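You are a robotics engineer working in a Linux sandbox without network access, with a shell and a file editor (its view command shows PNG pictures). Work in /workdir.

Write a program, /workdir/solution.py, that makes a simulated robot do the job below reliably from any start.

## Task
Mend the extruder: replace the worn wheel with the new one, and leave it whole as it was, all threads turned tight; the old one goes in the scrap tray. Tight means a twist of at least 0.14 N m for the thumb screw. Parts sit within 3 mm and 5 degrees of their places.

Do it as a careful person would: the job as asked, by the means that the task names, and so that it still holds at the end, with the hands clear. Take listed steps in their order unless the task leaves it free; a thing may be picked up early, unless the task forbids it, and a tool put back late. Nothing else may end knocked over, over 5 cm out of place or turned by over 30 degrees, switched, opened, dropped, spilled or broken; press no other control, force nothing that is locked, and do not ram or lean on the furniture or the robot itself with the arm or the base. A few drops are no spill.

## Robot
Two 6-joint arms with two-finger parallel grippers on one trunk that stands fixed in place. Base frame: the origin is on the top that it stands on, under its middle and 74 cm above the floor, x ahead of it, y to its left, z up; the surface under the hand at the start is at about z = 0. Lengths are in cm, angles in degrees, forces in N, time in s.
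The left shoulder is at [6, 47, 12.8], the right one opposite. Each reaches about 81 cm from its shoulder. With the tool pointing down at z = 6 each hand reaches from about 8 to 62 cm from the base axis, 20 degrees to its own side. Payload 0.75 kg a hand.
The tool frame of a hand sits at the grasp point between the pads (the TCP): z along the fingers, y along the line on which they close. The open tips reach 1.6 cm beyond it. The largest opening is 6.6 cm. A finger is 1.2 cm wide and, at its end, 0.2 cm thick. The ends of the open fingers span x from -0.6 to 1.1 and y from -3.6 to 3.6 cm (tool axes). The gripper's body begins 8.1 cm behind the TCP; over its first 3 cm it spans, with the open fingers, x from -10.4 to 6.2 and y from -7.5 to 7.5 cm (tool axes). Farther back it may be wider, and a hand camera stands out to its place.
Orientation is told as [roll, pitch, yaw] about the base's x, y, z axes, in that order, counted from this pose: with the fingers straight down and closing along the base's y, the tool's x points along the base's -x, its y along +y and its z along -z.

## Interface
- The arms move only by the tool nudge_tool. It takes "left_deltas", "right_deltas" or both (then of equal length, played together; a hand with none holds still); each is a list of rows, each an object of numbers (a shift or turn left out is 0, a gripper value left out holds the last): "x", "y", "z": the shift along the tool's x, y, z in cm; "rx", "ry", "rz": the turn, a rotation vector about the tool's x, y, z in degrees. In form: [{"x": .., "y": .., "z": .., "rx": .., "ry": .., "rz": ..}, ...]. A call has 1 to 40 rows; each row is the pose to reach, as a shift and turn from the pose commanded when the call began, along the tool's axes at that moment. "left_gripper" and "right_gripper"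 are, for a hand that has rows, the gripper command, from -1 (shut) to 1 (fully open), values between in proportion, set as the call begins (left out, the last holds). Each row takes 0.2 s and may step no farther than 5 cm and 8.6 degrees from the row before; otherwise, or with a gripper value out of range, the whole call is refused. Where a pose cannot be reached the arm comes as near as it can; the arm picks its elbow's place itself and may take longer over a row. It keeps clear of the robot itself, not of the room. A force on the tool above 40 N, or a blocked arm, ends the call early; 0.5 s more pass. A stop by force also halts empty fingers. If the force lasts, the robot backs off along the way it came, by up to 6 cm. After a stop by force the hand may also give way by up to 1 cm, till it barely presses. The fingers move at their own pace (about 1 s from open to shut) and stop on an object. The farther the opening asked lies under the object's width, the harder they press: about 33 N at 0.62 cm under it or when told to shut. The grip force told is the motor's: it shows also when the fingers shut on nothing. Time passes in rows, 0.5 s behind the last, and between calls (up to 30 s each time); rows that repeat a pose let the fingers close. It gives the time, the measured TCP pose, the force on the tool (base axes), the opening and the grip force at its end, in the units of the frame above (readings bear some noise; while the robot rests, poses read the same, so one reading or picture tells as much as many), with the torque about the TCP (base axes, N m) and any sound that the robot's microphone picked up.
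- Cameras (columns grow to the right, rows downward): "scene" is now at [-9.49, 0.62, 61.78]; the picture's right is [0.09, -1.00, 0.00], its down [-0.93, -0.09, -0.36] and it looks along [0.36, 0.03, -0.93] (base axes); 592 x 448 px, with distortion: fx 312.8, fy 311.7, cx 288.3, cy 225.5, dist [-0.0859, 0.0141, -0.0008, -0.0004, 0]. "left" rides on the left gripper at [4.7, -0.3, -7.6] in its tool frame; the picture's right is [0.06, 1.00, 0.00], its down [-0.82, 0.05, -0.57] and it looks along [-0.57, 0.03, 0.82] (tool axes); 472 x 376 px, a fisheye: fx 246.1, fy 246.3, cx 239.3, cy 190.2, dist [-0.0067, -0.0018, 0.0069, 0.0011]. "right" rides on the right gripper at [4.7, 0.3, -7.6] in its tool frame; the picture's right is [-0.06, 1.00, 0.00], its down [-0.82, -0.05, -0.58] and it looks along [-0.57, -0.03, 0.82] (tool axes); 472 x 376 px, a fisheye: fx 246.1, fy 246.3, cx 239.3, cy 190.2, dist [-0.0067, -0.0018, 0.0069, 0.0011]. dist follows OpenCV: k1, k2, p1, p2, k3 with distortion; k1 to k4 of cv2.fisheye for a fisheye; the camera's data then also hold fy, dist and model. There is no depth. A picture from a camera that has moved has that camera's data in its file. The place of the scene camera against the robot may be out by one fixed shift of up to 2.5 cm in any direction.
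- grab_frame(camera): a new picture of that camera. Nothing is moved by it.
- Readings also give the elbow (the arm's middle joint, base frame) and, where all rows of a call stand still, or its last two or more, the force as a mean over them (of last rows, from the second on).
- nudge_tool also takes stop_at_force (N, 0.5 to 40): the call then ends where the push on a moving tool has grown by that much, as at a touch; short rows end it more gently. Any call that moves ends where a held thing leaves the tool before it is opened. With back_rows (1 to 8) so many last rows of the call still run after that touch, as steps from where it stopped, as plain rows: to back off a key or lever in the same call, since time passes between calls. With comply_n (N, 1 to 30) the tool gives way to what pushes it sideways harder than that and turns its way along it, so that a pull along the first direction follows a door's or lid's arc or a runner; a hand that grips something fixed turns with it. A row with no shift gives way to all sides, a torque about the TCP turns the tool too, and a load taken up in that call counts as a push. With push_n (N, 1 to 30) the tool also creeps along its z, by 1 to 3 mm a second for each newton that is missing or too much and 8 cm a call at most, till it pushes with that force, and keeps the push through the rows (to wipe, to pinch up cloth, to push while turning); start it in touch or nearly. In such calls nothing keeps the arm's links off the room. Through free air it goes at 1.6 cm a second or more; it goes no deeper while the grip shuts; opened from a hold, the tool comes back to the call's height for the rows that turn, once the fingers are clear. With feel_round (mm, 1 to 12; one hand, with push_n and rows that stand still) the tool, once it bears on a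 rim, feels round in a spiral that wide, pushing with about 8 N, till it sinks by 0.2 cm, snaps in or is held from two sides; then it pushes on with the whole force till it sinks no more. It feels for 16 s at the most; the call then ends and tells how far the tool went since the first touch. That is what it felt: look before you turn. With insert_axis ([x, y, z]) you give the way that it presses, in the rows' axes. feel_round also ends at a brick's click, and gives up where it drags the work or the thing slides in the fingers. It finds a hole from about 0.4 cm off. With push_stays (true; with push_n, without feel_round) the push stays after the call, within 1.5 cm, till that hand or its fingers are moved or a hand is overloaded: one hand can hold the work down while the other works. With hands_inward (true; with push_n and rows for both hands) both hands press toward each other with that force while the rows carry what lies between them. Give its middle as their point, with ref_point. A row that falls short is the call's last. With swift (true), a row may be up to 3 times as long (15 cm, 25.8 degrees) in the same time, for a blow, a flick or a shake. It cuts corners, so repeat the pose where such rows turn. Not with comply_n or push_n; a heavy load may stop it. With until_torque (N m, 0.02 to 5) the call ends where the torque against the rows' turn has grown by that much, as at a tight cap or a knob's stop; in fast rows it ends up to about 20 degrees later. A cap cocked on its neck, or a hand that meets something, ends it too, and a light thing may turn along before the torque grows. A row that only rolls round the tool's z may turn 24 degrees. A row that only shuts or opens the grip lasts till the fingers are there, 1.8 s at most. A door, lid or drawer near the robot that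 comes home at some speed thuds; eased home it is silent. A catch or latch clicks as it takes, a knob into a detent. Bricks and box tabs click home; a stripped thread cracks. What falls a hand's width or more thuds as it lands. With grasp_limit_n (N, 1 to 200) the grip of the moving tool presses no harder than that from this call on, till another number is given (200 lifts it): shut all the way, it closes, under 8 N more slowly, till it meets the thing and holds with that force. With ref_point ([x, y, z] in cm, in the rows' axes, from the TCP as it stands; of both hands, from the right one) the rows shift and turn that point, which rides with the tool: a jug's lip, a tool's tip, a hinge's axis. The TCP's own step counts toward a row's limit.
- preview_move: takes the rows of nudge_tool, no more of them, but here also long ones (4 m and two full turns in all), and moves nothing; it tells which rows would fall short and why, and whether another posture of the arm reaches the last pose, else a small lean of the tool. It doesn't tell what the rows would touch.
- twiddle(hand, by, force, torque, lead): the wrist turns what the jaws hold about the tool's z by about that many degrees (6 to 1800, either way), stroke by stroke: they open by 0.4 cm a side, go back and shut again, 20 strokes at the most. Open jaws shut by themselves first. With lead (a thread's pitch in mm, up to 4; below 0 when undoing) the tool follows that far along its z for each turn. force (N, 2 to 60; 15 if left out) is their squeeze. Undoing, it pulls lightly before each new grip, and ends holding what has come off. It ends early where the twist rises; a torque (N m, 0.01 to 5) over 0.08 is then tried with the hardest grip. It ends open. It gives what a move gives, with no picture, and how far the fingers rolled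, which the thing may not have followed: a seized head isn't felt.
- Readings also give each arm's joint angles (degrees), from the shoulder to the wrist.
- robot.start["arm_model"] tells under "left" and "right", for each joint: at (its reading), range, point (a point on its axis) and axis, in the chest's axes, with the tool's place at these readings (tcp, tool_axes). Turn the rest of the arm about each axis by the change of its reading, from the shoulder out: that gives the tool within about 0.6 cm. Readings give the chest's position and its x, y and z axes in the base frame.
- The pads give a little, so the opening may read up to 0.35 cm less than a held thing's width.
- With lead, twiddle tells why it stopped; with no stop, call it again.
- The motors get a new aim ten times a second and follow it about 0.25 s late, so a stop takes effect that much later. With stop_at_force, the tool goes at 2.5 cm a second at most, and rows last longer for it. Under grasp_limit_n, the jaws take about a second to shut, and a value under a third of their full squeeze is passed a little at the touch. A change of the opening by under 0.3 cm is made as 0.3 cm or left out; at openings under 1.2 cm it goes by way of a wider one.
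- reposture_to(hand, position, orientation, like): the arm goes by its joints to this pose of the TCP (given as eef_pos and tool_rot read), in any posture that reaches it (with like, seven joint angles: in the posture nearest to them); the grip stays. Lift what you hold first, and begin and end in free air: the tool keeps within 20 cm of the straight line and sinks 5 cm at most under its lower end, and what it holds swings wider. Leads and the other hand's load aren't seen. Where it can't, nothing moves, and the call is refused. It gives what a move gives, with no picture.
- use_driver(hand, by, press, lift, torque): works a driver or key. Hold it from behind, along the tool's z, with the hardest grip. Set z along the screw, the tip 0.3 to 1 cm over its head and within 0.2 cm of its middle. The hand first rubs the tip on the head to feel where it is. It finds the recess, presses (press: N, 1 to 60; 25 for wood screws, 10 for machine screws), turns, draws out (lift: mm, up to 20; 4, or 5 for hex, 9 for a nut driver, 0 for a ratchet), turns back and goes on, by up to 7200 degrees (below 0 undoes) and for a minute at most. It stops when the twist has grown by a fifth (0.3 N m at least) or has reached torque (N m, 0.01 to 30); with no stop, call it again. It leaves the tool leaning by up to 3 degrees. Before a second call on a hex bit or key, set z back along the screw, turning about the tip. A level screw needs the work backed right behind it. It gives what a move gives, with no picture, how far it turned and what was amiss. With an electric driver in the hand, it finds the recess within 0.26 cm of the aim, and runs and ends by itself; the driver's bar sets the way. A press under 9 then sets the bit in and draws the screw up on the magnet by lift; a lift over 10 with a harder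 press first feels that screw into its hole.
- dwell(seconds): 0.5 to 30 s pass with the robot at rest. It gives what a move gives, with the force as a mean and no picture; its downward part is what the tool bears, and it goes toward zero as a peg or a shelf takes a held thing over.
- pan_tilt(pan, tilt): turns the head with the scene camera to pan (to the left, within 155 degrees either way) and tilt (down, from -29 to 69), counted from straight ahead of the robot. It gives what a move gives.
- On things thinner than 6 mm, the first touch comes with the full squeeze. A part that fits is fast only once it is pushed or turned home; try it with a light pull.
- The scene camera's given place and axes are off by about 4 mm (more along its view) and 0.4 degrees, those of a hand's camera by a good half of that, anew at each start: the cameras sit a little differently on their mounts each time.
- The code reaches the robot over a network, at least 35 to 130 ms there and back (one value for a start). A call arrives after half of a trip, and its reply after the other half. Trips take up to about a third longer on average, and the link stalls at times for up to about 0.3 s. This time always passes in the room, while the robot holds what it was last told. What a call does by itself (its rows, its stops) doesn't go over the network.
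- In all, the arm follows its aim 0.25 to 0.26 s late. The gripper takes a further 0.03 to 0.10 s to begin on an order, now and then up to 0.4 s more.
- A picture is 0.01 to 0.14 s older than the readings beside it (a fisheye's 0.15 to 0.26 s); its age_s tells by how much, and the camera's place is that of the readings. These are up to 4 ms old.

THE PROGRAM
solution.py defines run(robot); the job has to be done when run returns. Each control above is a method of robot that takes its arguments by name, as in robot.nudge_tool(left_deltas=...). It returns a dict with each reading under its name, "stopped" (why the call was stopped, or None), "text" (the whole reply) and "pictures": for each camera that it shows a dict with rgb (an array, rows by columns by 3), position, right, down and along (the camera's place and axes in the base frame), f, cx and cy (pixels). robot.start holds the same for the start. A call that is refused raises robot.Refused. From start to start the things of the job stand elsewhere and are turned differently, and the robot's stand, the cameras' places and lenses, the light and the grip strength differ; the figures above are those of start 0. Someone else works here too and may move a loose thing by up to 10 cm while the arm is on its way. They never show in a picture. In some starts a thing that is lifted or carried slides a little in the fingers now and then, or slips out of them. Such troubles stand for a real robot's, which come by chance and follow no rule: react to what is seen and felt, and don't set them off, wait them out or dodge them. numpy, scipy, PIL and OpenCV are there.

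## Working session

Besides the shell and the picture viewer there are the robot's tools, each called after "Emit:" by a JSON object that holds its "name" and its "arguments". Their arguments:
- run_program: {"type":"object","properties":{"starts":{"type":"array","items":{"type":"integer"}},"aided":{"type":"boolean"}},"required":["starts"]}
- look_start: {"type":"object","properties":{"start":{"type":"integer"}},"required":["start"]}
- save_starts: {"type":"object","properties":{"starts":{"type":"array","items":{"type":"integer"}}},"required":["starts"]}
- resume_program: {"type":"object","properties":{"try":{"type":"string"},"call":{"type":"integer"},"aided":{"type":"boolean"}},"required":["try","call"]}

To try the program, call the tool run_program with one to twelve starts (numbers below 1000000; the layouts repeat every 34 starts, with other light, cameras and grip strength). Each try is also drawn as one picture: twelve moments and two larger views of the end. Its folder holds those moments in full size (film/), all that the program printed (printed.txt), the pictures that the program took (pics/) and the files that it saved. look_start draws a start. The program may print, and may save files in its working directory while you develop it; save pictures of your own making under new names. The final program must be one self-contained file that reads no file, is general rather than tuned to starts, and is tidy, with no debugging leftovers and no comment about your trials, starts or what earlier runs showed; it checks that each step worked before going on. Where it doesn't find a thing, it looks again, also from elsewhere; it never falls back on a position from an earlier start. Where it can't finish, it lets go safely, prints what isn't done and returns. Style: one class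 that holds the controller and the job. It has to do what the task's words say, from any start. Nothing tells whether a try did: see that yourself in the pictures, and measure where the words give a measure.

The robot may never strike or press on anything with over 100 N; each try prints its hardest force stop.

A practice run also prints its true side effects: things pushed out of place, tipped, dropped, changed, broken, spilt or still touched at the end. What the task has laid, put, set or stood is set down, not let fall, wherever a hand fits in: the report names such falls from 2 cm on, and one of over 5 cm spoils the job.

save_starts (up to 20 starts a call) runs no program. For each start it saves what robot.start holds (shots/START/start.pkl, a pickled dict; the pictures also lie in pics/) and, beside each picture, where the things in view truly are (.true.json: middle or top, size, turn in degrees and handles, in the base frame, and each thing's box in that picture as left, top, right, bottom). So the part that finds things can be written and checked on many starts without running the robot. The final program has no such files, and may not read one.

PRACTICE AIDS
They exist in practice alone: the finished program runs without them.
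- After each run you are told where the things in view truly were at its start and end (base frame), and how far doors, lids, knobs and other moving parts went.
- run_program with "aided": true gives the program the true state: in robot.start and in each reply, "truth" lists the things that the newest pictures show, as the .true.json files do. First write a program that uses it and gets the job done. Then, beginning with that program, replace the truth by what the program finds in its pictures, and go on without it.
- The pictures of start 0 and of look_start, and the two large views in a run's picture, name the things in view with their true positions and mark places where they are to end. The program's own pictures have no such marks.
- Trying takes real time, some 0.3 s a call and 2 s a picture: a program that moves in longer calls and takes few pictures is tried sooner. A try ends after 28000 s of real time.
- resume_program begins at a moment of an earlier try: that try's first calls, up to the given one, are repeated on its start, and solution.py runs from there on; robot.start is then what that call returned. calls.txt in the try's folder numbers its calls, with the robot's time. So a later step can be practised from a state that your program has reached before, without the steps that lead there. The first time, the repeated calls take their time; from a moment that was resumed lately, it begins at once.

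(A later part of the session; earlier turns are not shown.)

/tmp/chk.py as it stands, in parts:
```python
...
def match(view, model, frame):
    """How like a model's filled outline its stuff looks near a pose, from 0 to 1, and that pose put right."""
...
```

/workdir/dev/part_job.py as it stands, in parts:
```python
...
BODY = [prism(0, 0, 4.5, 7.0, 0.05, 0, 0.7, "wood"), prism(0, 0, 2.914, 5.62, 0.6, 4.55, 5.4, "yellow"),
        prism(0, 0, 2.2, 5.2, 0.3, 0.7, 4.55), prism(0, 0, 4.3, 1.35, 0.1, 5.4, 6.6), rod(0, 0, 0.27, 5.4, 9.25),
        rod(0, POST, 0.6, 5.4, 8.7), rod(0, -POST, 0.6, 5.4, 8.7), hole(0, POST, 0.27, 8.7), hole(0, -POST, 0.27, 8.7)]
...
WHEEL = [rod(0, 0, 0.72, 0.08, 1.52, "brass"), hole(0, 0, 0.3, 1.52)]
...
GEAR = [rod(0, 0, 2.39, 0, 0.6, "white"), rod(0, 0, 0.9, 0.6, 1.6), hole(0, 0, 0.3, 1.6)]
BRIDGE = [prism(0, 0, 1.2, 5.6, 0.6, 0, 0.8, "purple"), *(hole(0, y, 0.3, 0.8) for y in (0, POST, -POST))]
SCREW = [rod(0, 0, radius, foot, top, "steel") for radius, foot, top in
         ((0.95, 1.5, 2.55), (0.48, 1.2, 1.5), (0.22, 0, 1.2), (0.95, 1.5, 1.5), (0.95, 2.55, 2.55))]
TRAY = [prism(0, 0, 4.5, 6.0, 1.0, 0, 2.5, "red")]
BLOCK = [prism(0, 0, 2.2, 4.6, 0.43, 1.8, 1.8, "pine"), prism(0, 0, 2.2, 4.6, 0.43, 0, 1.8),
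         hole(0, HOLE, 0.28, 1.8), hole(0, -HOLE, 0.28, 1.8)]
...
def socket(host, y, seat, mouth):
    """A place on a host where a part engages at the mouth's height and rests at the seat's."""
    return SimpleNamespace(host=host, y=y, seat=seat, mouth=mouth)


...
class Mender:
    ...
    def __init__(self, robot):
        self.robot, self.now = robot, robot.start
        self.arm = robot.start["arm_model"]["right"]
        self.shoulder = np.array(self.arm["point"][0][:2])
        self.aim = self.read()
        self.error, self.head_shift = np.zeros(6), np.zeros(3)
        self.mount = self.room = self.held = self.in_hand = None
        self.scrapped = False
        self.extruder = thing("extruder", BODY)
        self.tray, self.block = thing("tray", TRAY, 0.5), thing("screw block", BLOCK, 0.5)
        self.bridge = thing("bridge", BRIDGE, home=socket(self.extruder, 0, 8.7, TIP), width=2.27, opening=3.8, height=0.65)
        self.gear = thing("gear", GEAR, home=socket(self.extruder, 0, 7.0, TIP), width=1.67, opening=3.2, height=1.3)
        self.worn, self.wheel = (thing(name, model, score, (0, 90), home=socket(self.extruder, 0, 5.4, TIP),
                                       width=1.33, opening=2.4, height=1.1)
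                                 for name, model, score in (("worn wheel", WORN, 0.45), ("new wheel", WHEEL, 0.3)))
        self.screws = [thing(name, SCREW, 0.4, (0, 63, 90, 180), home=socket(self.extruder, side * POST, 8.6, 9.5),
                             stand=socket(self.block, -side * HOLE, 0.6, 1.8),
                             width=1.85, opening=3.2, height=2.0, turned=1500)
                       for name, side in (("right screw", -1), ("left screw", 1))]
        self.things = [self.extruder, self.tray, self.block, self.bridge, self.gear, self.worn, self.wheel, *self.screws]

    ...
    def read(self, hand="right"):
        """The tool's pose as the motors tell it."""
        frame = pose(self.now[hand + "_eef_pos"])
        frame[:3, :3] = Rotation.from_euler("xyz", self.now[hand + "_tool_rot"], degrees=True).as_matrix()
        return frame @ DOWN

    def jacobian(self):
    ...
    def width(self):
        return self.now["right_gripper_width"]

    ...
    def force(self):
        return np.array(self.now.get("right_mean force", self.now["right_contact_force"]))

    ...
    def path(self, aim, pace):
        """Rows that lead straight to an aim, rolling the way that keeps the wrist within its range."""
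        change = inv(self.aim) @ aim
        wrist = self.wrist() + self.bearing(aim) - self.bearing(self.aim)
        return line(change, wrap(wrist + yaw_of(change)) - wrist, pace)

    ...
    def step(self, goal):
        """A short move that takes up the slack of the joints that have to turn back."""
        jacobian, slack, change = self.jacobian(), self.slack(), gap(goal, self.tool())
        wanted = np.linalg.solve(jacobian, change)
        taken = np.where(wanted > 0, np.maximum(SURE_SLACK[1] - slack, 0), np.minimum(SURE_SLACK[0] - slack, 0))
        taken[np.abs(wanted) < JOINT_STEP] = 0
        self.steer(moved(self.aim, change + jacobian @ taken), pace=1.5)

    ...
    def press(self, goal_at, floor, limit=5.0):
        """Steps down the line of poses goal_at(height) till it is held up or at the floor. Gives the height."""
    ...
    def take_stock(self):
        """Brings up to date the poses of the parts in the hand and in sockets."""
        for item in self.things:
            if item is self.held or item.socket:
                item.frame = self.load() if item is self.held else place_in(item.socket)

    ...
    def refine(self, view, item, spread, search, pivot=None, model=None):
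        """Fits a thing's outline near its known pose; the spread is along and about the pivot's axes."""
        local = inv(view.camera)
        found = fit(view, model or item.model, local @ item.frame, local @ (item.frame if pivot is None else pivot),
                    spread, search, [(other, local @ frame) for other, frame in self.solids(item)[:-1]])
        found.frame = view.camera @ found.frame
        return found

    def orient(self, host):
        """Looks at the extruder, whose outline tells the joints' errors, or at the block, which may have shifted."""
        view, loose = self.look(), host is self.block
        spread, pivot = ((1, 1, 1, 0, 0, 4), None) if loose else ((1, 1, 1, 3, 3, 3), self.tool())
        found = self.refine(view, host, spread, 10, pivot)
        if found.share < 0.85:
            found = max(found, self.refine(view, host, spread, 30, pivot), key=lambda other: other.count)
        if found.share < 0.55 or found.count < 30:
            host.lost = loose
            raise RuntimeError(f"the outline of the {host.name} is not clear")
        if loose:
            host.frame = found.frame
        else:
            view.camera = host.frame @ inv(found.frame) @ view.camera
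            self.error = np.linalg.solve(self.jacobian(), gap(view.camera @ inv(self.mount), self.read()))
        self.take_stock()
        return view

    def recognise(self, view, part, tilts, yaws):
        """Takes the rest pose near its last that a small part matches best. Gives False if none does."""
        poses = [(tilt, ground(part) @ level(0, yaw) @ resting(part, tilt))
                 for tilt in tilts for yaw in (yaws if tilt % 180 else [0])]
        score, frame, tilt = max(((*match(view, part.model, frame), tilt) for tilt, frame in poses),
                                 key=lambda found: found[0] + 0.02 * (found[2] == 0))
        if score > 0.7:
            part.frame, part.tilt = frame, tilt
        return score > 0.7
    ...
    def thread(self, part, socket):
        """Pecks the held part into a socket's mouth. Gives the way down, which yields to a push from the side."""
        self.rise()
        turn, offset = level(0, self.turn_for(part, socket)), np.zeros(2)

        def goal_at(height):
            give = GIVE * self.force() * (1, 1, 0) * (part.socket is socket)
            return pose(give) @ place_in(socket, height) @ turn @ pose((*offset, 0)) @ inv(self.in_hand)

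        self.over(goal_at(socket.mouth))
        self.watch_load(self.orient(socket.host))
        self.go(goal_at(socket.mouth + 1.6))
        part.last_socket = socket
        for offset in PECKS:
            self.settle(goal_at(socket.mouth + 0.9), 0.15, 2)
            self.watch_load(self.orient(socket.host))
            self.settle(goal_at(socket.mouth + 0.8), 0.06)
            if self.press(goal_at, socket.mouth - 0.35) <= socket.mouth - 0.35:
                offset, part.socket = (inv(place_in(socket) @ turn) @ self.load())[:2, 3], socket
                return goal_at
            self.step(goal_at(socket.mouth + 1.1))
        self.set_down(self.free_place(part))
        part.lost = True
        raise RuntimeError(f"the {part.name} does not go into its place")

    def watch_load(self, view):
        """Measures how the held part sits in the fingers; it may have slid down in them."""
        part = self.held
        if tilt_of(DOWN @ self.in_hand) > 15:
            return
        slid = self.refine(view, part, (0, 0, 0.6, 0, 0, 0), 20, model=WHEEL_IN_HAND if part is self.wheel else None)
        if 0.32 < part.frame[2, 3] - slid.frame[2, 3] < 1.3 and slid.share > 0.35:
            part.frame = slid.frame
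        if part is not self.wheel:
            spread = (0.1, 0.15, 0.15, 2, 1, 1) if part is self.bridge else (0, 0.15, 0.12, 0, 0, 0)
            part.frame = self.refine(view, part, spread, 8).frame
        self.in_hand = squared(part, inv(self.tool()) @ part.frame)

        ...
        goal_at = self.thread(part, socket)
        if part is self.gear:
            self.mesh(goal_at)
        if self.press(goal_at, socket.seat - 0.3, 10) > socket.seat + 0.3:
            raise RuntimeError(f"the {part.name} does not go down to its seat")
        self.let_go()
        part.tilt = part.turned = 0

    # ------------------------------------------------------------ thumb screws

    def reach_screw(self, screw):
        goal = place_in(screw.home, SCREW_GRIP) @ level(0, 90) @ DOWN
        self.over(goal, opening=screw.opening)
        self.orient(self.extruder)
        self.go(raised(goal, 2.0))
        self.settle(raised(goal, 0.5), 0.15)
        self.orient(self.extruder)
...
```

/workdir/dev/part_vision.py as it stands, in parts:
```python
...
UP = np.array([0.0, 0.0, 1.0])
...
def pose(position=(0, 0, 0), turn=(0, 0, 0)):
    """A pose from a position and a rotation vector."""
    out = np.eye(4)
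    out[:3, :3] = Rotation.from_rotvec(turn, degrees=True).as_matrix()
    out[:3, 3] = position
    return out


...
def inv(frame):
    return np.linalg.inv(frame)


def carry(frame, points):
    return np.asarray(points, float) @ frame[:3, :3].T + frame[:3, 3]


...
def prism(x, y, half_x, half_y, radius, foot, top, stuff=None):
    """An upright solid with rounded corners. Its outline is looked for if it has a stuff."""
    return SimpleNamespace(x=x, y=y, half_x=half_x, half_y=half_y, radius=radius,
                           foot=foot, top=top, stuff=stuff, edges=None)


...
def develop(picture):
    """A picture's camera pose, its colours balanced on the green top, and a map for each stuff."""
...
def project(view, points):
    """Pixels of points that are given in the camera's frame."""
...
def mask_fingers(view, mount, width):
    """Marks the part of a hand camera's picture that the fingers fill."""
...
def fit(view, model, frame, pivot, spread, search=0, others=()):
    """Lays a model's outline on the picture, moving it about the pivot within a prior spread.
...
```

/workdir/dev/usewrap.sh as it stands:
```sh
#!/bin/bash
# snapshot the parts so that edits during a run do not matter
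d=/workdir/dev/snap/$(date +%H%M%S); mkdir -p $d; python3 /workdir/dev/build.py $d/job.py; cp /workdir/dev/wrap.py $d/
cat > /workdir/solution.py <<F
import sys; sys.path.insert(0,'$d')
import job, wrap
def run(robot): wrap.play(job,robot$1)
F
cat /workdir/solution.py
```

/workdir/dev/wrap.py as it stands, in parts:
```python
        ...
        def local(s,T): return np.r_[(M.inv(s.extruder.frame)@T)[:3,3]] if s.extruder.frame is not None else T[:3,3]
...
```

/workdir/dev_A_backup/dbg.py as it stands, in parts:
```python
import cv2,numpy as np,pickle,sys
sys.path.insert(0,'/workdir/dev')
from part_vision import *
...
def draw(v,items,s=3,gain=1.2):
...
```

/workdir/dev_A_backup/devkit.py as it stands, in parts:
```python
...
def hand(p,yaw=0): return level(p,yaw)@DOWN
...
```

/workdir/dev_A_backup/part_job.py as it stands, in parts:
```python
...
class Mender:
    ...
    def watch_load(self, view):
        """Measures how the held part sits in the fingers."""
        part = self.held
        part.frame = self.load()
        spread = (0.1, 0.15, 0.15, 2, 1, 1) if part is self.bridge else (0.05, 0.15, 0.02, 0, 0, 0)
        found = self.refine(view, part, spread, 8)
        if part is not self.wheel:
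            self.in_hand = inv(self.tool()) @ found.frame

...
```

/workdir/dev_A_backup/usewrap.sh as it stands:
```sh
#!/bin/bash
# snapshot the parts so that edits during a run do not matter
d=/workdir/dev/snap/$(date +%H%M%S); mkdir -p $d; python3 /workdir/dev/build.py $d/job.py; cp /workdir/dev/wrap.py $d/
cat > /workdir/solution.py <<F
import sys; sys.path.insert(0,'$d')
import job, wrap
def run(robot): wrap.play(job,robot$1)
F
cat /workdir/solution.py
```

```bash
cd /workdir; cat > /tmp/sx.py <<'E'
import re,glob,sys,numpy as np
np.set_printoptions(precision=2,suppress=True,linewidth=200)
A=[]
for f in sorted(glob.glob('runs/%s_start*/detail.txt'%sys.argv[1])):
    T=open(f).read()
    for seg in T.split('=====')[1:]:
        if not re.match(r' fit the \w+ screw',seg) or 'DROP' in seg or 'locate' in seg: continue
        o=[(np.array(m.group(2).split(),float)-np.array(m.group(1).split(),float)) for m in re.finditer(r'orient extruder.*?load \[(.*?)\] TRUE \[(.*?)\]',seg)]
        r=[(np.array(m.group(3).split(),float)-np.array(m.group(1).split(),float),float(m.group(2))) for m in re.finditer(r'refine \w+ screw \[(.*?)\] \S+ (\S+) \d+ in hand.*TRUE \[(.*?)\]',seg)]
        p=re.findall(r'press -> (\S+) floor 9.15',seg); s=re.findall(r'press -> (\S+) floor 8.30',seg)
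        if len(r)<4: continue
        print(f[5:17],seg[9:14],'before',o[0],'1st',r[1][0],r[1][1],'2nd',r[3][0],r[3][1],p,s)
        A.append(np.r_[o[0],r[1][0],r[3][0]])
A=np.array(A); print(A.mean(0),A.std(0))
E
python3 /tmp/sx.py '03[89]'; python3 /tmp/sx.py '03[46]' | tail -1
```

```text
038_start13/ right before [ 0.    0.09 -0.02] 1st [-0.05  0.1   0.  ] 0.69 2nd [-0.09  0.   -0.06] 0.69 ['8.94'] ['8.60']
038_start13/ left  before [-0.06  0.06 -0.05] 1st [-0.04  0.05 -0.05] 0.18 2nd [ 0.02 -0.01 -0.02] 0.24 ['9.03'] ['8.67']
038_start14/ left  before [-0.07  0.09 -0.13] 1st [-0.15  0.1  -0.11] 0.15 2nd [-0.1   0.04 -0.09] 0.15 ['8.86'] ['8.74']
038_start15/ right before [-0.14  0.02  0.01] 1st [-0.11  0.02 -0.02] 0.58 2nd [-0.05  0.01 -0.05] 0.76 ['8.92'] ['8.63']
038_start15/ left  before [0.1  0.02 0.01] 1st [ 0.    0.04 -0.05] 0.8 2nd [-0.01 -0.01 -0.07] 0.6 ['8.93'] ['8.73']
038_start17/ right before [-0.1   0.03 -0.09] 1st [-0.15  0.03 -0.15] 0.76 2nd [-0.14  0.04 -0.06] 0.85 ['9.57', '8.83'] ['8.50']
038_start4/d right before [-0.02  0.    0.03] 1st [-0.07  0.01  0.06] 0.76 2nd [0.01 0.05 0.03] 0.79 ['9.09'] ['8.56']
038_start4/d left  before [ 0.02  0.07 -0.08] 1st [ 0.12  0.09 -1.25] 0.46 2nd [ 0.1   0.09 -1.31] 0.34 ['9.03'] ['8.69']
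038_start5/d right before [-0.13  0.04 -0.15] 1st [-0.15  0.04 -0.11] 0.74 2nd [-0.08  0.03  0.02] 0.76 ['9.03'] ['8.63']
039_start100 right before [ 0.02  0.03 -0.09] 1st [-0.05  0.05 -0.04] 0.68 2nd [-0.1   0.05  0.  ] 0.71 ['8.92'] ['8.61']
039_start100 left  before [-0.08  0.08 -0.15] 1st [-0.19  0.1  -0.12] 0.22 2nd [-0.13 -0.01 -0.17] 0.16 ['9.65', '9.64', '9.65', '9.62', '9.64', '9.07'] ['8.78']
039_start101 right before [-0.05  0.07 -0.07] 1st [-0.06  0.08  0.  ] 0.67 2nd [-0.03  0.07  0.01] 0.73 ['9.14'] ['8.61']
039_start101 left  before [-0.2  -0.02 -0.05] 1st [-0.18 -0.02 -0.06] 0.18 2nd [-0.09 -0.01 -0.06] 0.21 ['8.90'] ['8.70']
039_start102 right before [-0.15  0.03 -0.01] 1st [-0.07  0.01 -0.02] 0.73 2nd [-0.07  0.04 -0.07] 0.73 ['9.53', '9.00'] ['8.70']
039_start102 left  before [-0.08  0.04 -0.04] 1st [-0.01  0.03  0.03] 0.73 2nd [-0.07  0.02  0.01] 0.64 ['9.10'] ['8.62']
039_start103 right before [-0.13  0.05  0.07] 1st [-0.11  0.04  0.07] 0.64 2nd [0.   0.03 0.02] 0.67 ['8.94'] ['8.59']
039_start103 left  before [-0.07  0.08  0.  ] 1st [-0.05  0.08 -0.01] 0.18 2nd [-0.05  0.03 -0.01] 0.15 ['8.74'] ['8.64']
039_start104 right before [-0.16  0.07 -0.2 ] 1st [-0.17  0.07 -0.15] 0.77 2nd [-0.25  0.05 -0.3 ] 0.5 ['9.74', '9.74', '9.63', '9.66', '9.60', '9.54', '9.14'] ['8.70']
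039_start104 left  before [-0.11  0.08 -0.1 ] 1st [-0.14  0.08 -0.1 ] 0.09 2nd [-0.09 -0.02 -0.06] 0.18 ['9.59', '9.56', '9.11'] ['8.68']
039_start106 right before [-0.05  0.04 -0.07] 1st [-0.08  0.05 -0.06] 0.56 2nd [-0.13 -0.02  0.02] 0.5 ['9.11'] ['8.62']
039_start106 left  before [ 0.02 -0.01 -0.1 ] 1st [ 0.09 -0.02 -0.07] 0.58 2nd [ 0.03 -0.04 -0.08] 0.65 ['9.00'] ['8.72']
039_start107 right before [-0.15  0.11 -0.04] 1st [-0.14  0.11  0.  ] 0.73 2nd [-0.06  0.03 -0.04] 0.76 ['8.98'] ['8.63']
039_start107 left  before [-0.08 -0.03 -0.14] 1st [-0.12 -0.02 -0.13] 0.21 2nd [-0.14  0.06 -0.07] 0.15 ['9.10'] ['8.71']
[-0.07  0.05 -0.06 -0.08  0.05 -0.1  -0.07  0.02 -0.1 ] [0.07 0.04 0.06 0.08 0.04 0.25 0.07 0.03 0.27]
[-0.06  0.53  0.02  0.05  0.12 -0.24 -0.01  0.11 -0.06] [0. 0. 0. 0. 0. 0. 0. 0. 0.]
```

```bash
cd /workdir; cat > /tmp/sb.py <<'E'
import sys,glob,re; sys.path.insert(0,'/workdir/dev')
from dbg import *
from part_job import *
M={'bridge':BRIDGE,'gear':GEAR,'new wheel':WHEEL,'left screw':SCREW,'right screw':SCREW}
A=[];ims=[]
for d in sorted(glob.glob('runs/03[89]_start*/detail.txt')):
    L=pickle.load(open(d.replace('detail.txt','log.pkl'),'rb')); T=open(d).read()
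    for seg in T.split('=====')[1:]:
        if not re.match(r' fit the \w+ screw',seg) or 'DROP' in seg or 'locate' in seg: continue
        ks=[int(l.split()[0]) for l in seg.split('\n') if 'orient extruder' in l and 'load' in l]
        for k in ks[1:2]:
            l=L[k-1]; nxt=L[k]; o=next(x['out'] for x in L[k-1::-1] if 'right_gripper_width' in x['out']); v=develop(l['pic'])
            mask_fingers(v,l['mount'],o['right_gripper_width']); local=inv(l['tool']@l['mount']); E=l['extruder']
            fr={n:f[0] for n,f in l['frames'].items() if n in M and f[0] is not None}
            f=fit(v,BODY,local@E,local@l['tool'],(1,1,1,3,3,3),10,[(M[n],local@x) for n,x in fr.items()])
            load=local@l['tool']@l['in_hand']; B=f.frame@pose((0,0,8.7))
            oth=[(SCREW,load)]+[(SCREW,f.frame@inv(E)@fr[n]) for n in('left screw','right screw') if n!=l['held']]
            b=fit(v,BRIDGE,B,B,(.3,.3,0,0,0,2),8,oth); b3=fit(v,BRIDGE,B,B,(.3,.3,.3,0,0,2),8,oth)
            y=4.6 if l['held']=='left screw' else -4.6
            hb=carry(inv(f.frame)@b.frame,(0,y,.8))-(0,y,9.5); hb3=carry(inv(f.frame)@b3.frame,(0,y,.8))-(0,y,9.5)
            s=fit(v,SCREW,load,load,(0,.15,.01,0,0,0),8)
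            tr=min([t for t in l['out']['truth'] if t['name']=='thumb screw'],key=lambda t:abs(t['centre'][1]+6-y))
            true=np.array(tr['centre'])-(12,-6,0); e0=true-carry(inv(f.frame)@load,1.275*UP); e1=true-carry(inv(f.frame)@s.frame,1.275*UP)
            print(d[5:17],l['held'][:5],'bridge hole',hb,'%.2f'%b.share,'free z',hb3,'screw prior',e0,'fit',e1,'%.2f'%s.share); A.append(np.r_[hb,hb3,e0,e1])
            if len(ims)<4 and d[5:17] in('039_start100','039_start104'):
                im=draw(v,[(BODY,f.frame,oth+[(BRIDGE,B),(GEAR,f.frame@pose((0,0,7)))]),(BRIDGE,b.frame,oth),(SCREW,s.frame)],3); c=project(v,carry(load,(0,0,0)))[0]*3
                ims.append(cv2.getRectSubPix(im,(800,560),(float(c[0]),float(c[1])-40)))
A=np.array(A); print(A.mean(0),'\n',A.std(0)); cv2.imwrite('/tmp/ex.png',np.vstack([np.hstack(ims[:2]),np.hstack(ims[2:])]))
E
python3 /tmp/sb.py
```

```text
038_start13/ right bridge hole [0.08 0.01 0.  ] 0.96 free z [0.09 0.   0.04] screw prior [-0.1   0.01 -0.06] fit [-0.1   0.01 -0.06] 0.69
038_start13/ left  bridge hole [-0.06  0.    0.  ] 0.93 free z [-0.05  0.01  0.  ] screw prior [ 0.01 -0.    0.  ] fit [ 0.02 -0.01  0.  ] 0.24
038_start14/ left  bridge hole [ 0.08 -0.02 -0.  ] 0.93 free z [ 0.08 -0.03 -0.02] screw prior [-0.18  0.06 -0.05] fit [-0.1   0.05 -0.05] 0.15
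038_start15/ right bridge hole [0.09 0.02 0.  ] 0.99 free z [0.09 0.01 0.05] screw prior [-0.05  0.01 -0.  ] fit [-0.03  0.01 -0.  ] 0.76
038_start15/ left  bridge hole [-0.02  0.03  0.  ] 0.86 free z [-0.05  0.04  0.1 ] screw prior [-0.04  0.   -0.01] fit [-0.04 -0.   -0.01] 0.60
038_start17/ right bridge hole [ 0.1  -0.05  0.  ] 0.98 free z [ 0.11 -0.06  0.04] screw prior [-0.19  0.06 -0.06] fit [-0.17  0.06 -0.06] 0.82
038_start4/d right bridge hole [0.05 0.01 0.  ] 0.96 free z [0.05 0.01 0.02] screw prior [0.01 0.05 0.05] fit [0.01 0.06 0.05] 0.79
038_start4/d left  bridge hole [-0.03  0.04 -0.  ] 0.73 free z [ 0.04  0.04 -0.18] screw prior [ 0.12  0.01 -0.08] fit [ 0.1   0.02 -0.08] 0.67
038_start5/d right bridge hole [0.06 0.01 0.  ] 0.95 free z [ 0.06 -0.    0.03] screw prior [-0.09  0.03  0.03] fit [-0.09  0.04  0.03] 0.76
039_start100 right bridge hole [0.03 0.   0.  ] 0.95 free z [ 0.04 -0.    0.03] screw prior [-0.06  0.06  0.03] fit [-0.08  0.06  0.03] 0.77
039_start100 left  bridge hole [ 0.02 -0.01  0.  ] 0.93 free z [ 0.02 -0.    0.02] screw prior [-0.18  0.   -0.13] fit [-0.12 -0.01 -0.13] 0.16
039_start101 right bridge hole [0.04 0.01 0.  ] 0.93 free z [0.05 0.01 0.03] screw prior [-0.03  0.06  0.03] fit [-0.03  0.06  0.03] 0.73
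039_start101 left  bridge hole [ 0.03  0.01 -0.  ] 0.92 free z [ 0.02  0.   -0.03] screw prior [-0.09 -0.01 -0.04] fit [-0.09 -0.01 -0.04] 0.21
039_start102 right bridge hole [0.06 0.01 0.  ] 1.00 free z [0.07 0.01 0.03] screw prior [-0.06  0.04 -0.03] fit [-0.06  0.04 -0.03] 0.73
039_start102 left  bridge hole [-0.01  0.03  0.  ] 0.73 free z [-0.03  0.04  0.09] screw prior [-0.05  0.03 -0.01] fit [-0.05  0.03 -0.01] 0.64
039_start103 right bridge hole [ 0.05 -0.01 -0.  ] 0.99 free z [ 0.04  0.01 -0.04] screw prior [-0.    0.02  0.04] fit [-0.    0.02  0.04] 0.67
039_start103 left  bridge hole [-0.05 -0.01 -0.  ] 0.93 free z [-0.05 -0.01  0.  ] screw prior [-0.05  0.03  0.02] fit [-0.05  0.03  0.02] 0.15
039_start104 right bridge hole [0.08 0.01 0.  ] 0.99 free z [ 0.09 -0.    0.05] screw prior [-0.16  0.04 -0.39] fit [-0.34  0.07 -0.39] 0.39
039_start104 left  bridge hole [0.16 0.02 0.  ] 0.92 free z [0.17 0.02 0.03] screw prior [-0.1  -0.01 -0.03] fit [-0.09 -0.01 -0.03] 0.18
039_start106 right bridge hole [0.07 0.02 0.  ] 0.93 free z [0.08 0.01 0.05] screw prior [-0.12 -0.02  0.  ] fit [-0.15 -0.01  0.  ] 0.62
039_start106 left  bridge hole [-0.01  0.03  0.  ] 0.84 free z [-0.03  0.04  0.09] screw prior [ 0.07 -0.05 -0.08] fit [ 0.05 -0.05 -0.08] 0.58
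039_start107 right bridge hole [ 0.09 -0.03  0.  ] 0.97 free z [ 0.1  -0.04  0.04] screw prior [-0.06  0.04 -0.02] fit [-0.06  0.04 -0.02] 0.76
039_start107 left  bridge hole [0.05 0.03 0.  ] 0.95 free z [0.05 0.03 0.02] screw prior [-0.07  0.05 -0.07] fit [-0.15  0.06 -0.06] 0.15
[ 0.04  0.01  0.    0.05  0.    0.02 -0.06  0.02 -0.04 -0.07  0.02 -0.04] 
 [0.05 0.02 0.   0.06 0.02 0.05 0.07 0.03 0.09 0.09 0.03 0.09]
```

View /tmp/ex.png

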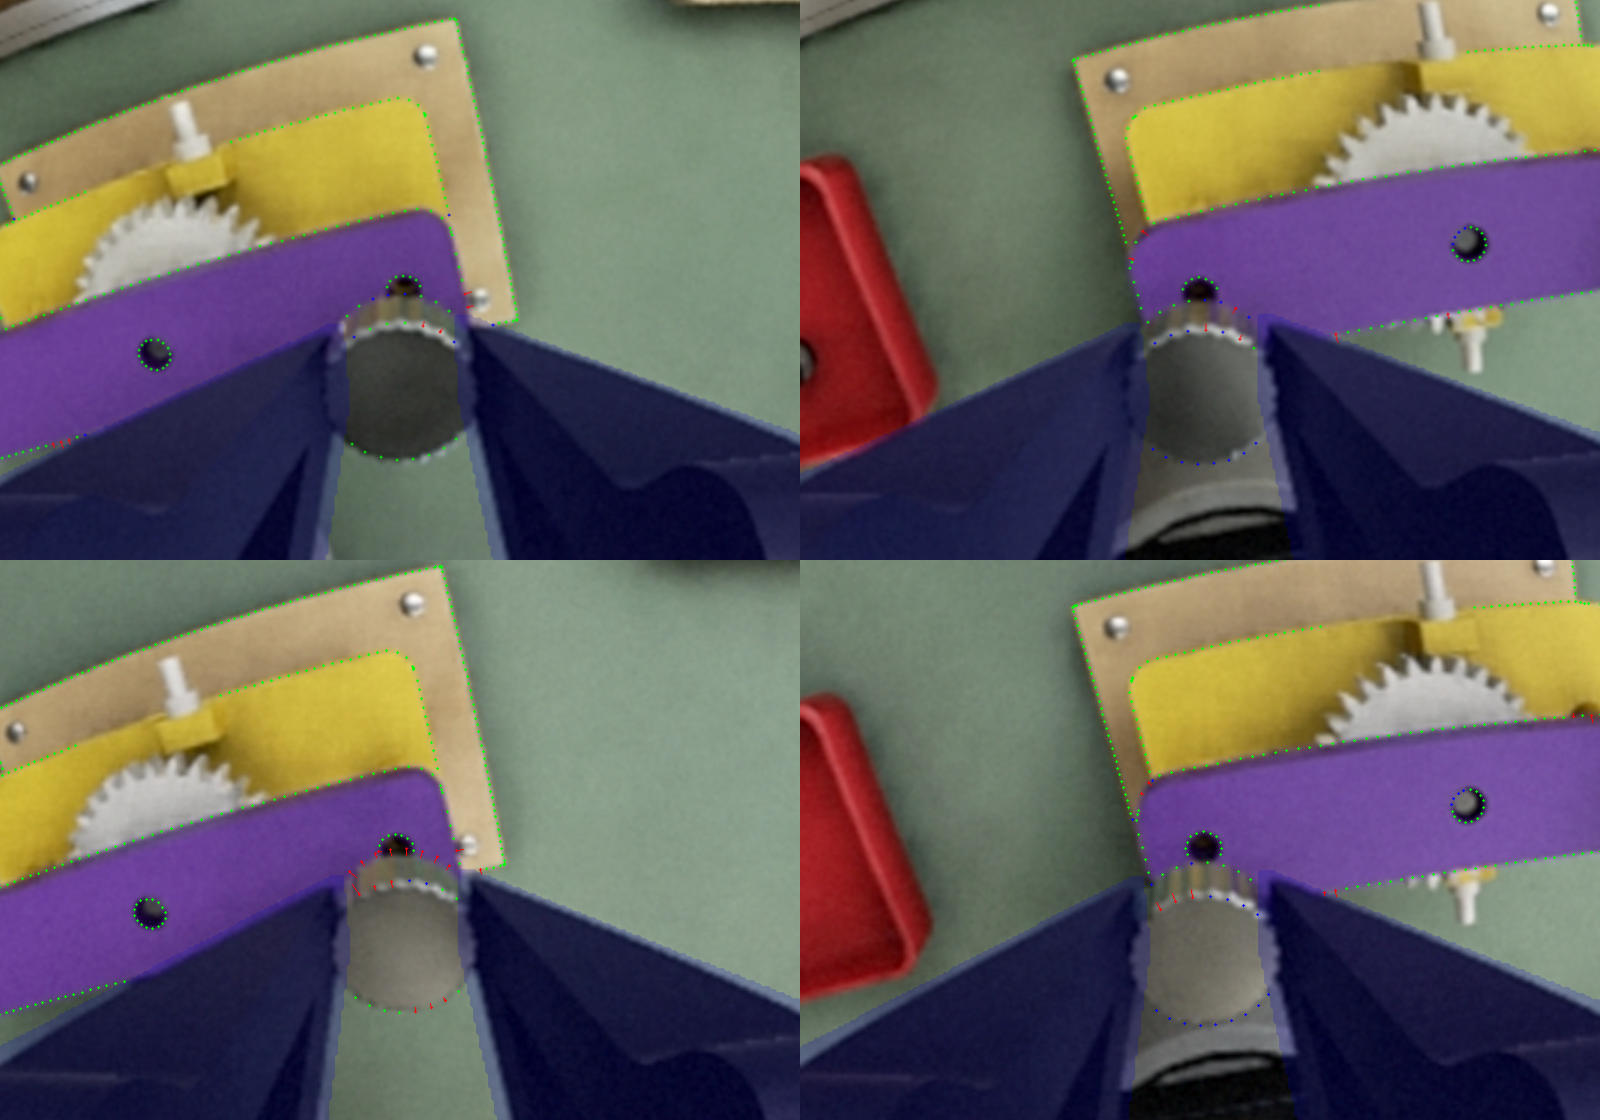

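```bash
cd /workdir/dev; python3 - <<'E'
def sub(t,a,b):
    assert t.count(a)==1,(t.count(a),a)
    return t.replace(a,b)
t=open('part_job.py').read()
t=sub(t,'prism(0, 0, 2.2, 4.6, 0.43, 1.8, 1.8, "pine")','prism(0, 0, 2.222, 4.622, 0.45, 1.8, 1.8, "pine")')
t=sub(t,'''        if loose:
            host.frame = found.frame
        else:
            view.camera = host.frame @ inv(found.frame) @ view.camera
            self.error = np.linalg.solve(self.jacobian(), gap(view.camera @ inv(self.mount), self.read()))
        self.take_stock()
        return view
''','''        if loose:
            host.frame = found.frame
            self.take_stock()
        else:
            self.align(view, host, found)
        if self.held in self.screws and not loose:
            self.align(view, self.bridge, self.refine(view, self.bridge, (0.2, 0.2, 0, 0, 0, 1), 8))
        return view

    def align(self, view, item, found):
        """Takes the joints' errors from where a thing of known pose is found."""
        if found.share >= 0.55:
            view.camera = item.frame @ inv(found.frame) @ view.camera
            self.error = np.linalg.solve(self.jacobian(), gap(view.camera @ inv(self.mount), self.read()))
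            self.take_stock()
''')
t=sub(t,'''            if self.press(goal_at, socket.mouth - 0.35) <= socket.mouth - 0.35:
''','''            early = self.press(goal_at, socket.mouth - 0.35) - socket.mouth
            if early <= -0.35:
''')
t=sub(t,'''                return goal_at
            self.step(goal_at(socket.mouth + 1.1))
''','''                return goal_at
            if early > 0.08 and self.force()[2] > 5:
                self.in_hand = self.in_hand @ pose(-early * UP)
            self.step(goal_at(socket.mouth + 1.1))
''')
t=sub(t,'''            part.frame = self.refine(view, part, spread, 8).frame
''','''            found = self.refine(view, part, spread, 8)
            part.frame = found.frame if found.share > 0.35 else part.frame
''')
open('part_job.py','w').write(t)
E
cd ..; python3 /tmp/blk7.py | grep true; grep -h -E "press -> .* floor (8.85)" runs/03[4-9]*/detail.txt | awk '$5>8.86{print $5}' | sort | tr '\n' ' '; echo; grep -h -E "refine (gear|bridge)" runs/03[89]*/detail.txt | awk '{for(i=1;i<=NF;i++) if($i=="in") print $4,$(i-2)}' | sort | uniq -c | awk '{printf "%s %s x%s; ",$2,$3,$1}' | cut -c1-1500
```

```text
('true', 'far', 0) 42 mean [ 0.03 -0.06  0.05 -0.   -0.    1.    0.05] sd [0.06 0.06 0.06 0.   0.   0.01 0.13] min share 0.98
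('true', 'near', 0) 67 mean [ 0.03 -0.03  0.06  0.   -0.    0.95  0.08] sd [0.06 0.06 0.07 0.   0.   0.06 0.1 ] min share 0.71
('true', 'far', 1) 12 mean [0.   0.01 0.01 0.   0.   0.99 0.06] sd [0.05 0.08 0.05 0.   0.   0.03 0.11] min share 0.89
('true', 'near', 1) 23 mean [-0.02 -0.   -0.04  0.   -0.    0.98 -0.  ] sd [0.05 0.05 0.06 0.   0.   0.03 0.07] min share 0.89
8.92 9.14 9.16 9.17 9.19 9.21 9.22 9.24 9.25 9.25 9.25 9.26 9.27 9.28 9.28 9.29 9.34 9.34 9.41 
bridge 0.78 x1; bridge 0.79 x2; bridge 0.81 x1; bridge 0.82 x1; bridge 0.83 x2; bridge 0.84 x2; bridge 0.85 x9; bridge 0.86 x2; bridge 0.87 x11; bridge 0.88 x3; bridge 0.89 x5; bridge 0.90 x7; bridge 0.91 x5; bridge 0.92 x2; bridge 0.93 x9; bridge 0.94 x5; bridge 0.95 x4; bridge 0.96 x5; bridge 0.97 x6; bridge 0.98 x5; bridge 0.99 x10; bridge 1.00 x24; gear 0.06 x1; gear 0.25 x2; gear 0.26 x2; gear 0.27 x1; gear 0.28 x5; gear 0.29 x6; gear 0.30 x4; gear 0.31 x7; gear 0.32 x7; gear 0.33 x4; gear 0.34 x3; gear 0.35 x6; gear 0.37 x3; gear 0.38 x3; gear 0.39 x3; gear 0.40 x3; gear 0.41 x5; gear 0.42 x8; gear 0.43 x3; gear 0.44 x11; gear 0.45 x6; gear 0.46 x2; gear 0.47 x7; gear 0.48 x6; gear 0.49 x1; gear 0.50 x2; gear 0.51 x3; gear 0.52 x3; gear 0.54 x1; gear 0.55 x1; gear 0.56 x1; 
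```

```bash
cd /workdir; grep -h -E "refine gear" runs/03[89]*/detail.txt | awk '{for(i=1;i<=NF;i++) if($i=="in") print $(i-1)}' | sort -n | head -8 | tr '\n' ' '; sed -i 's/part.frame = found.frame if found.share > 0.35 else part.frame/part.frame = found.frame if found.count > 10 else part.frame/' dev/part_job.py; for s in 101 103; do grep -B6 -A22 TROUBLE runs/039_start$s/detail.txt | grep -v "  step" | cut -c1-200 | sed 's/err \[[^]]*\]//'; echo; done
```

```text
5 16 16 18 18 18 18 18  362   455 press -> 5.51 floor 5.10
 363   456 let go new wheel [-0.   0.   5.4]
 363   456 ===== fit the gear
 364   456 choose [ 19.92 -33.71   2.4 ] yaw 105 axis [ 0.  0. -1.] cost 0.5 crowd 0.0 strain 0.8 120 options 0.0 s
 369   463 sight gear 0.98 [  9.6  -28.91   0.  ] TRUE [  8.6 -29.3   0. ] -93.0 0
 371   465 refine gear [ 10.74 -29.53  -0.  ] 15.0 0.06 5 in hand [ 1.17 -0.4   7.66] was [0.3  0.57 7.64] TRUE [ 14.6 -31.5   0. ] -96.0 0
 371   465 TROUBLE the gear is not where it was
 377   473 orient extruder [ 0.03  0.17 16.27]  fit 0.96 306
 377   473 locate gear
 378   473 sight gear 0.05 [-6.03 -0.72  0.  ] TRUE [ 16.  -32.1   0. ] -96.0 0
 380   475 sight gear 0.05 [-12.83   0.87   0.  ] TRUE [ 16.  -32.1   0. ] -96.0 0
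 384   480 sight gear 0.16 [  6.59 -23.71   0.  ] TRUE [ 16.  -32.1   0. ] -96.0 0
 388   488 sight gear 0.20 [  7.19 -23.71   0.  ] TRUE [ 16.  -32.1   0. ] -96.0 0
 392   494 sight gear 0.90 [ 16.   -32.11   0.  ] TRUE [ 16.  -32.1   0. ] -96.0 0
 392   494 located gear 0 [ 16.   -32.11   0.  ] 
 396   494 choose [ 26.4 -36.9   2.4] yaw 90 axis [ 0.  0. -1.] cost 0.0 crowd 1.5 strain 0.0 120 options 0.3 s
 400   504 sight gear 0.98 [ 17.4 -31.5   0. ] TRUE [ 16.  -32.1   0. ] -96.0 0
 402   506 refine gear [ 17.44 -31.72  -0.  ] -0.0 0.56 50 in hand [0.56 0.58 7.31] was [0.34 0.63 7.31] TRUE [ 16.  -32.1   0. ] -96.0 0
 404   508 refine gear [ 17.4  -31.74  -0.  ] -0.0 0.46 39 in hand [0.35 0.19 4.55] was [0.33 0.15 4.55] TRUE [ 16.  -32.1   0. ] -96.0 0
 411   514 press -> 0.24 floor -3.30
 413   515 refine gear [ 17.41 -32.03   0.46] -0.0 0.32 24 in hand [0.59 0.09 2.42] was [0.3  0.1  2.42] TRUE [ 16.  -32.1   0. ] -96.0 0
 419   520 refine gear [ 17.41 -32.04   0.46] -0.0 0.30 21 in hand [0.29 0.13 2.44] was [0.28 0.12 2.44] TRUE [ 16.  -32.1   0. ] -96.0 0
 421   523 close gear 1.68 33.0 moved [-0.02 -0.01 -0.01] F [ 0.25 -0.15  1.41]
 422   523 refine gear [ 17.33 -31.99   0.46] -0.0 0.29 19 in hand [ 0.3  -0.    2.41] was [ 0.35 -0.    2.41] TRUE [ 15.9 -32.1   0. ] -96.0 0
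 424   525 choose [10.43 -4.76 11.61] yaw 90 axis [-0.   -0.01 -1.  ] cost 0.0 crowd 1.3 strain 0.0 2 options 0.0 s

 244   345 in tray True 0.98
 244   345 ===== fit the new wheel
 245   345 choose [  6.2 -20.9   2.2] yaw 90 axis [ 0.  0. -1.] cost 0.0 crowd 0.0 strain 0.0 120 options 0.0 s
 248   350 sight new wheel 0.88 [ -6.84 -14.82   0.  ] TRUE [ -6.5 -15.    0. ] 63.0 0
 250   352 refine new wheel [ -7.53 -15.07   0.  ] 0.0 0.85 39 in hand [0.51 0.63 7.49] was [ 0.28 -0.06  7.49] TRUE [-12.8 -17.    0. ] 57.0 0
 252   353 refine new wheel [ -7.53 -15.07   0.  ] 0.0 0.00 0 in hand [ 0.31 -0.08  4.26] was [ 0.31 -0.08  4.26] TRUE [-15.  -17.7   0. ] 57.0 0
 252   353 TROUBLE the new wheel is not where it was
 256   358 orient extruder [ 0.   -0.32 16.  ]  fit 0.98 284
 256   358 locate new wheel
 257   358 sight new wheel 0.00 [ -0.24 -11.02   0.  ] TRUE [-15.  -17.7   0. ] 57.0 0
 259   361 sight new wheel 0.00 [ -0.44 -11.22   0.  ] TRUE [-15.  -17.7   0. ] 57.0 0
 263   366 sight new wheel 0.33 [  7.36 -12.61   0.  ] TRUE [-15.  -17.7   0. ] 57.0 0
 264   366 choose [ 20.2 -14.8   7. ] yaw 90 axis [ 0.  0. -1.] cost 7.0 crowd 0.0 strain 0.0 36 options 0.0 s
 269   374 sight new wheel 0.00 [  5.96 -10.61   0.  ] TRUE [-15.  -17.7   0. ] 57.0 0
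 269   374 study new wheel False 0 [  7.36 -12.61   0.  ] TRUE [-15.  -17.7   0. ] 57.0 0
 274   382 sight new wheel 0.29 [  4.76 -12.81   0.  ] TRUE [-15.  -17.7   0. ] 57.0 0
 278   388 sight new wheel 0.34 [  4.16 -12.62   0.  ] TRUE [-15.  -17.7   0. ] 57.0 0
 279   388 choose [ 17.  -14.8   7. ] yaw 90 axis [ 0.  0. -1.] cost 7.0 crowd 0.0 strain 0.0 36 options 0.0 s
 284   398 sight new wheel 0.00 [  7.16 -12.61   0.  ] TRUE [-15.  -17.7   0. ] 57.0 0
 284   398 study new wheel False 0 [  4.16 -12.62   0.  ] TRUE [-15.  -17.7   0. ] 57.0 0
 289   406 sight new wheel 0.97 [-15.24 -17.83   0.  ] TRUE [-15.  -17.7   0. ] 57.0 0
 290   406 choose [  1.06 -22.     7.  ] yaw 30 axis [ 0.  0. -1.] cost 9.0 crowd 0.0 strain 0.0 36 options 0.0 s
 295   416 sight new wheel 0.82 [-15.44 -17.43   0.  ] TRUE [-15.  -17.7   0. ] 57.0 0
 295   416 study new wheel True 0 [-15.52 -17.54   0.  ] TRUE [-15.  -17.7   0. ] 57.0 0
 295   416 located new wheel 0 [-15.52 -17.54   0.  ] 
 296   416 choose [ -2.27 -23.3    2.08] yaw 45 axis [-0.18 -0.18 -0.97] cost 9.0 crowd 0.0 strain 0.0 120 options 0.0 s
 301   424 sight new wheel 0.91 [-15.64 -17.43   0.  ] TRUE [-15.  -17.7   0. ] 57.0 0
 303   426 refine new wheel [-15.48 -17.48   0.  ] -45.0 0.80 37 in hand [-1.36 -0.18  7.1 ] was [-1.29 -0.03  7.12] TRUE [-15.  -17.7   0. ] 57.0 0
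 305   427 refine new wheel [-15.45 -17.49   0.  ] -45.0 0.70 32 in hand [-0.63 -0.05  4.21] was [-0.61 -0.02  4.21] TRUE [-15.  -17.7   0. ] 57.0 0
```

```bash
cd /workdir; dev/usewrap.sh
```

```text
import sys; sys.path.insert(0,'/workdir/dev/snap/193440')
import job, wrap
def run(robot): wrap.play(job,robot)
```

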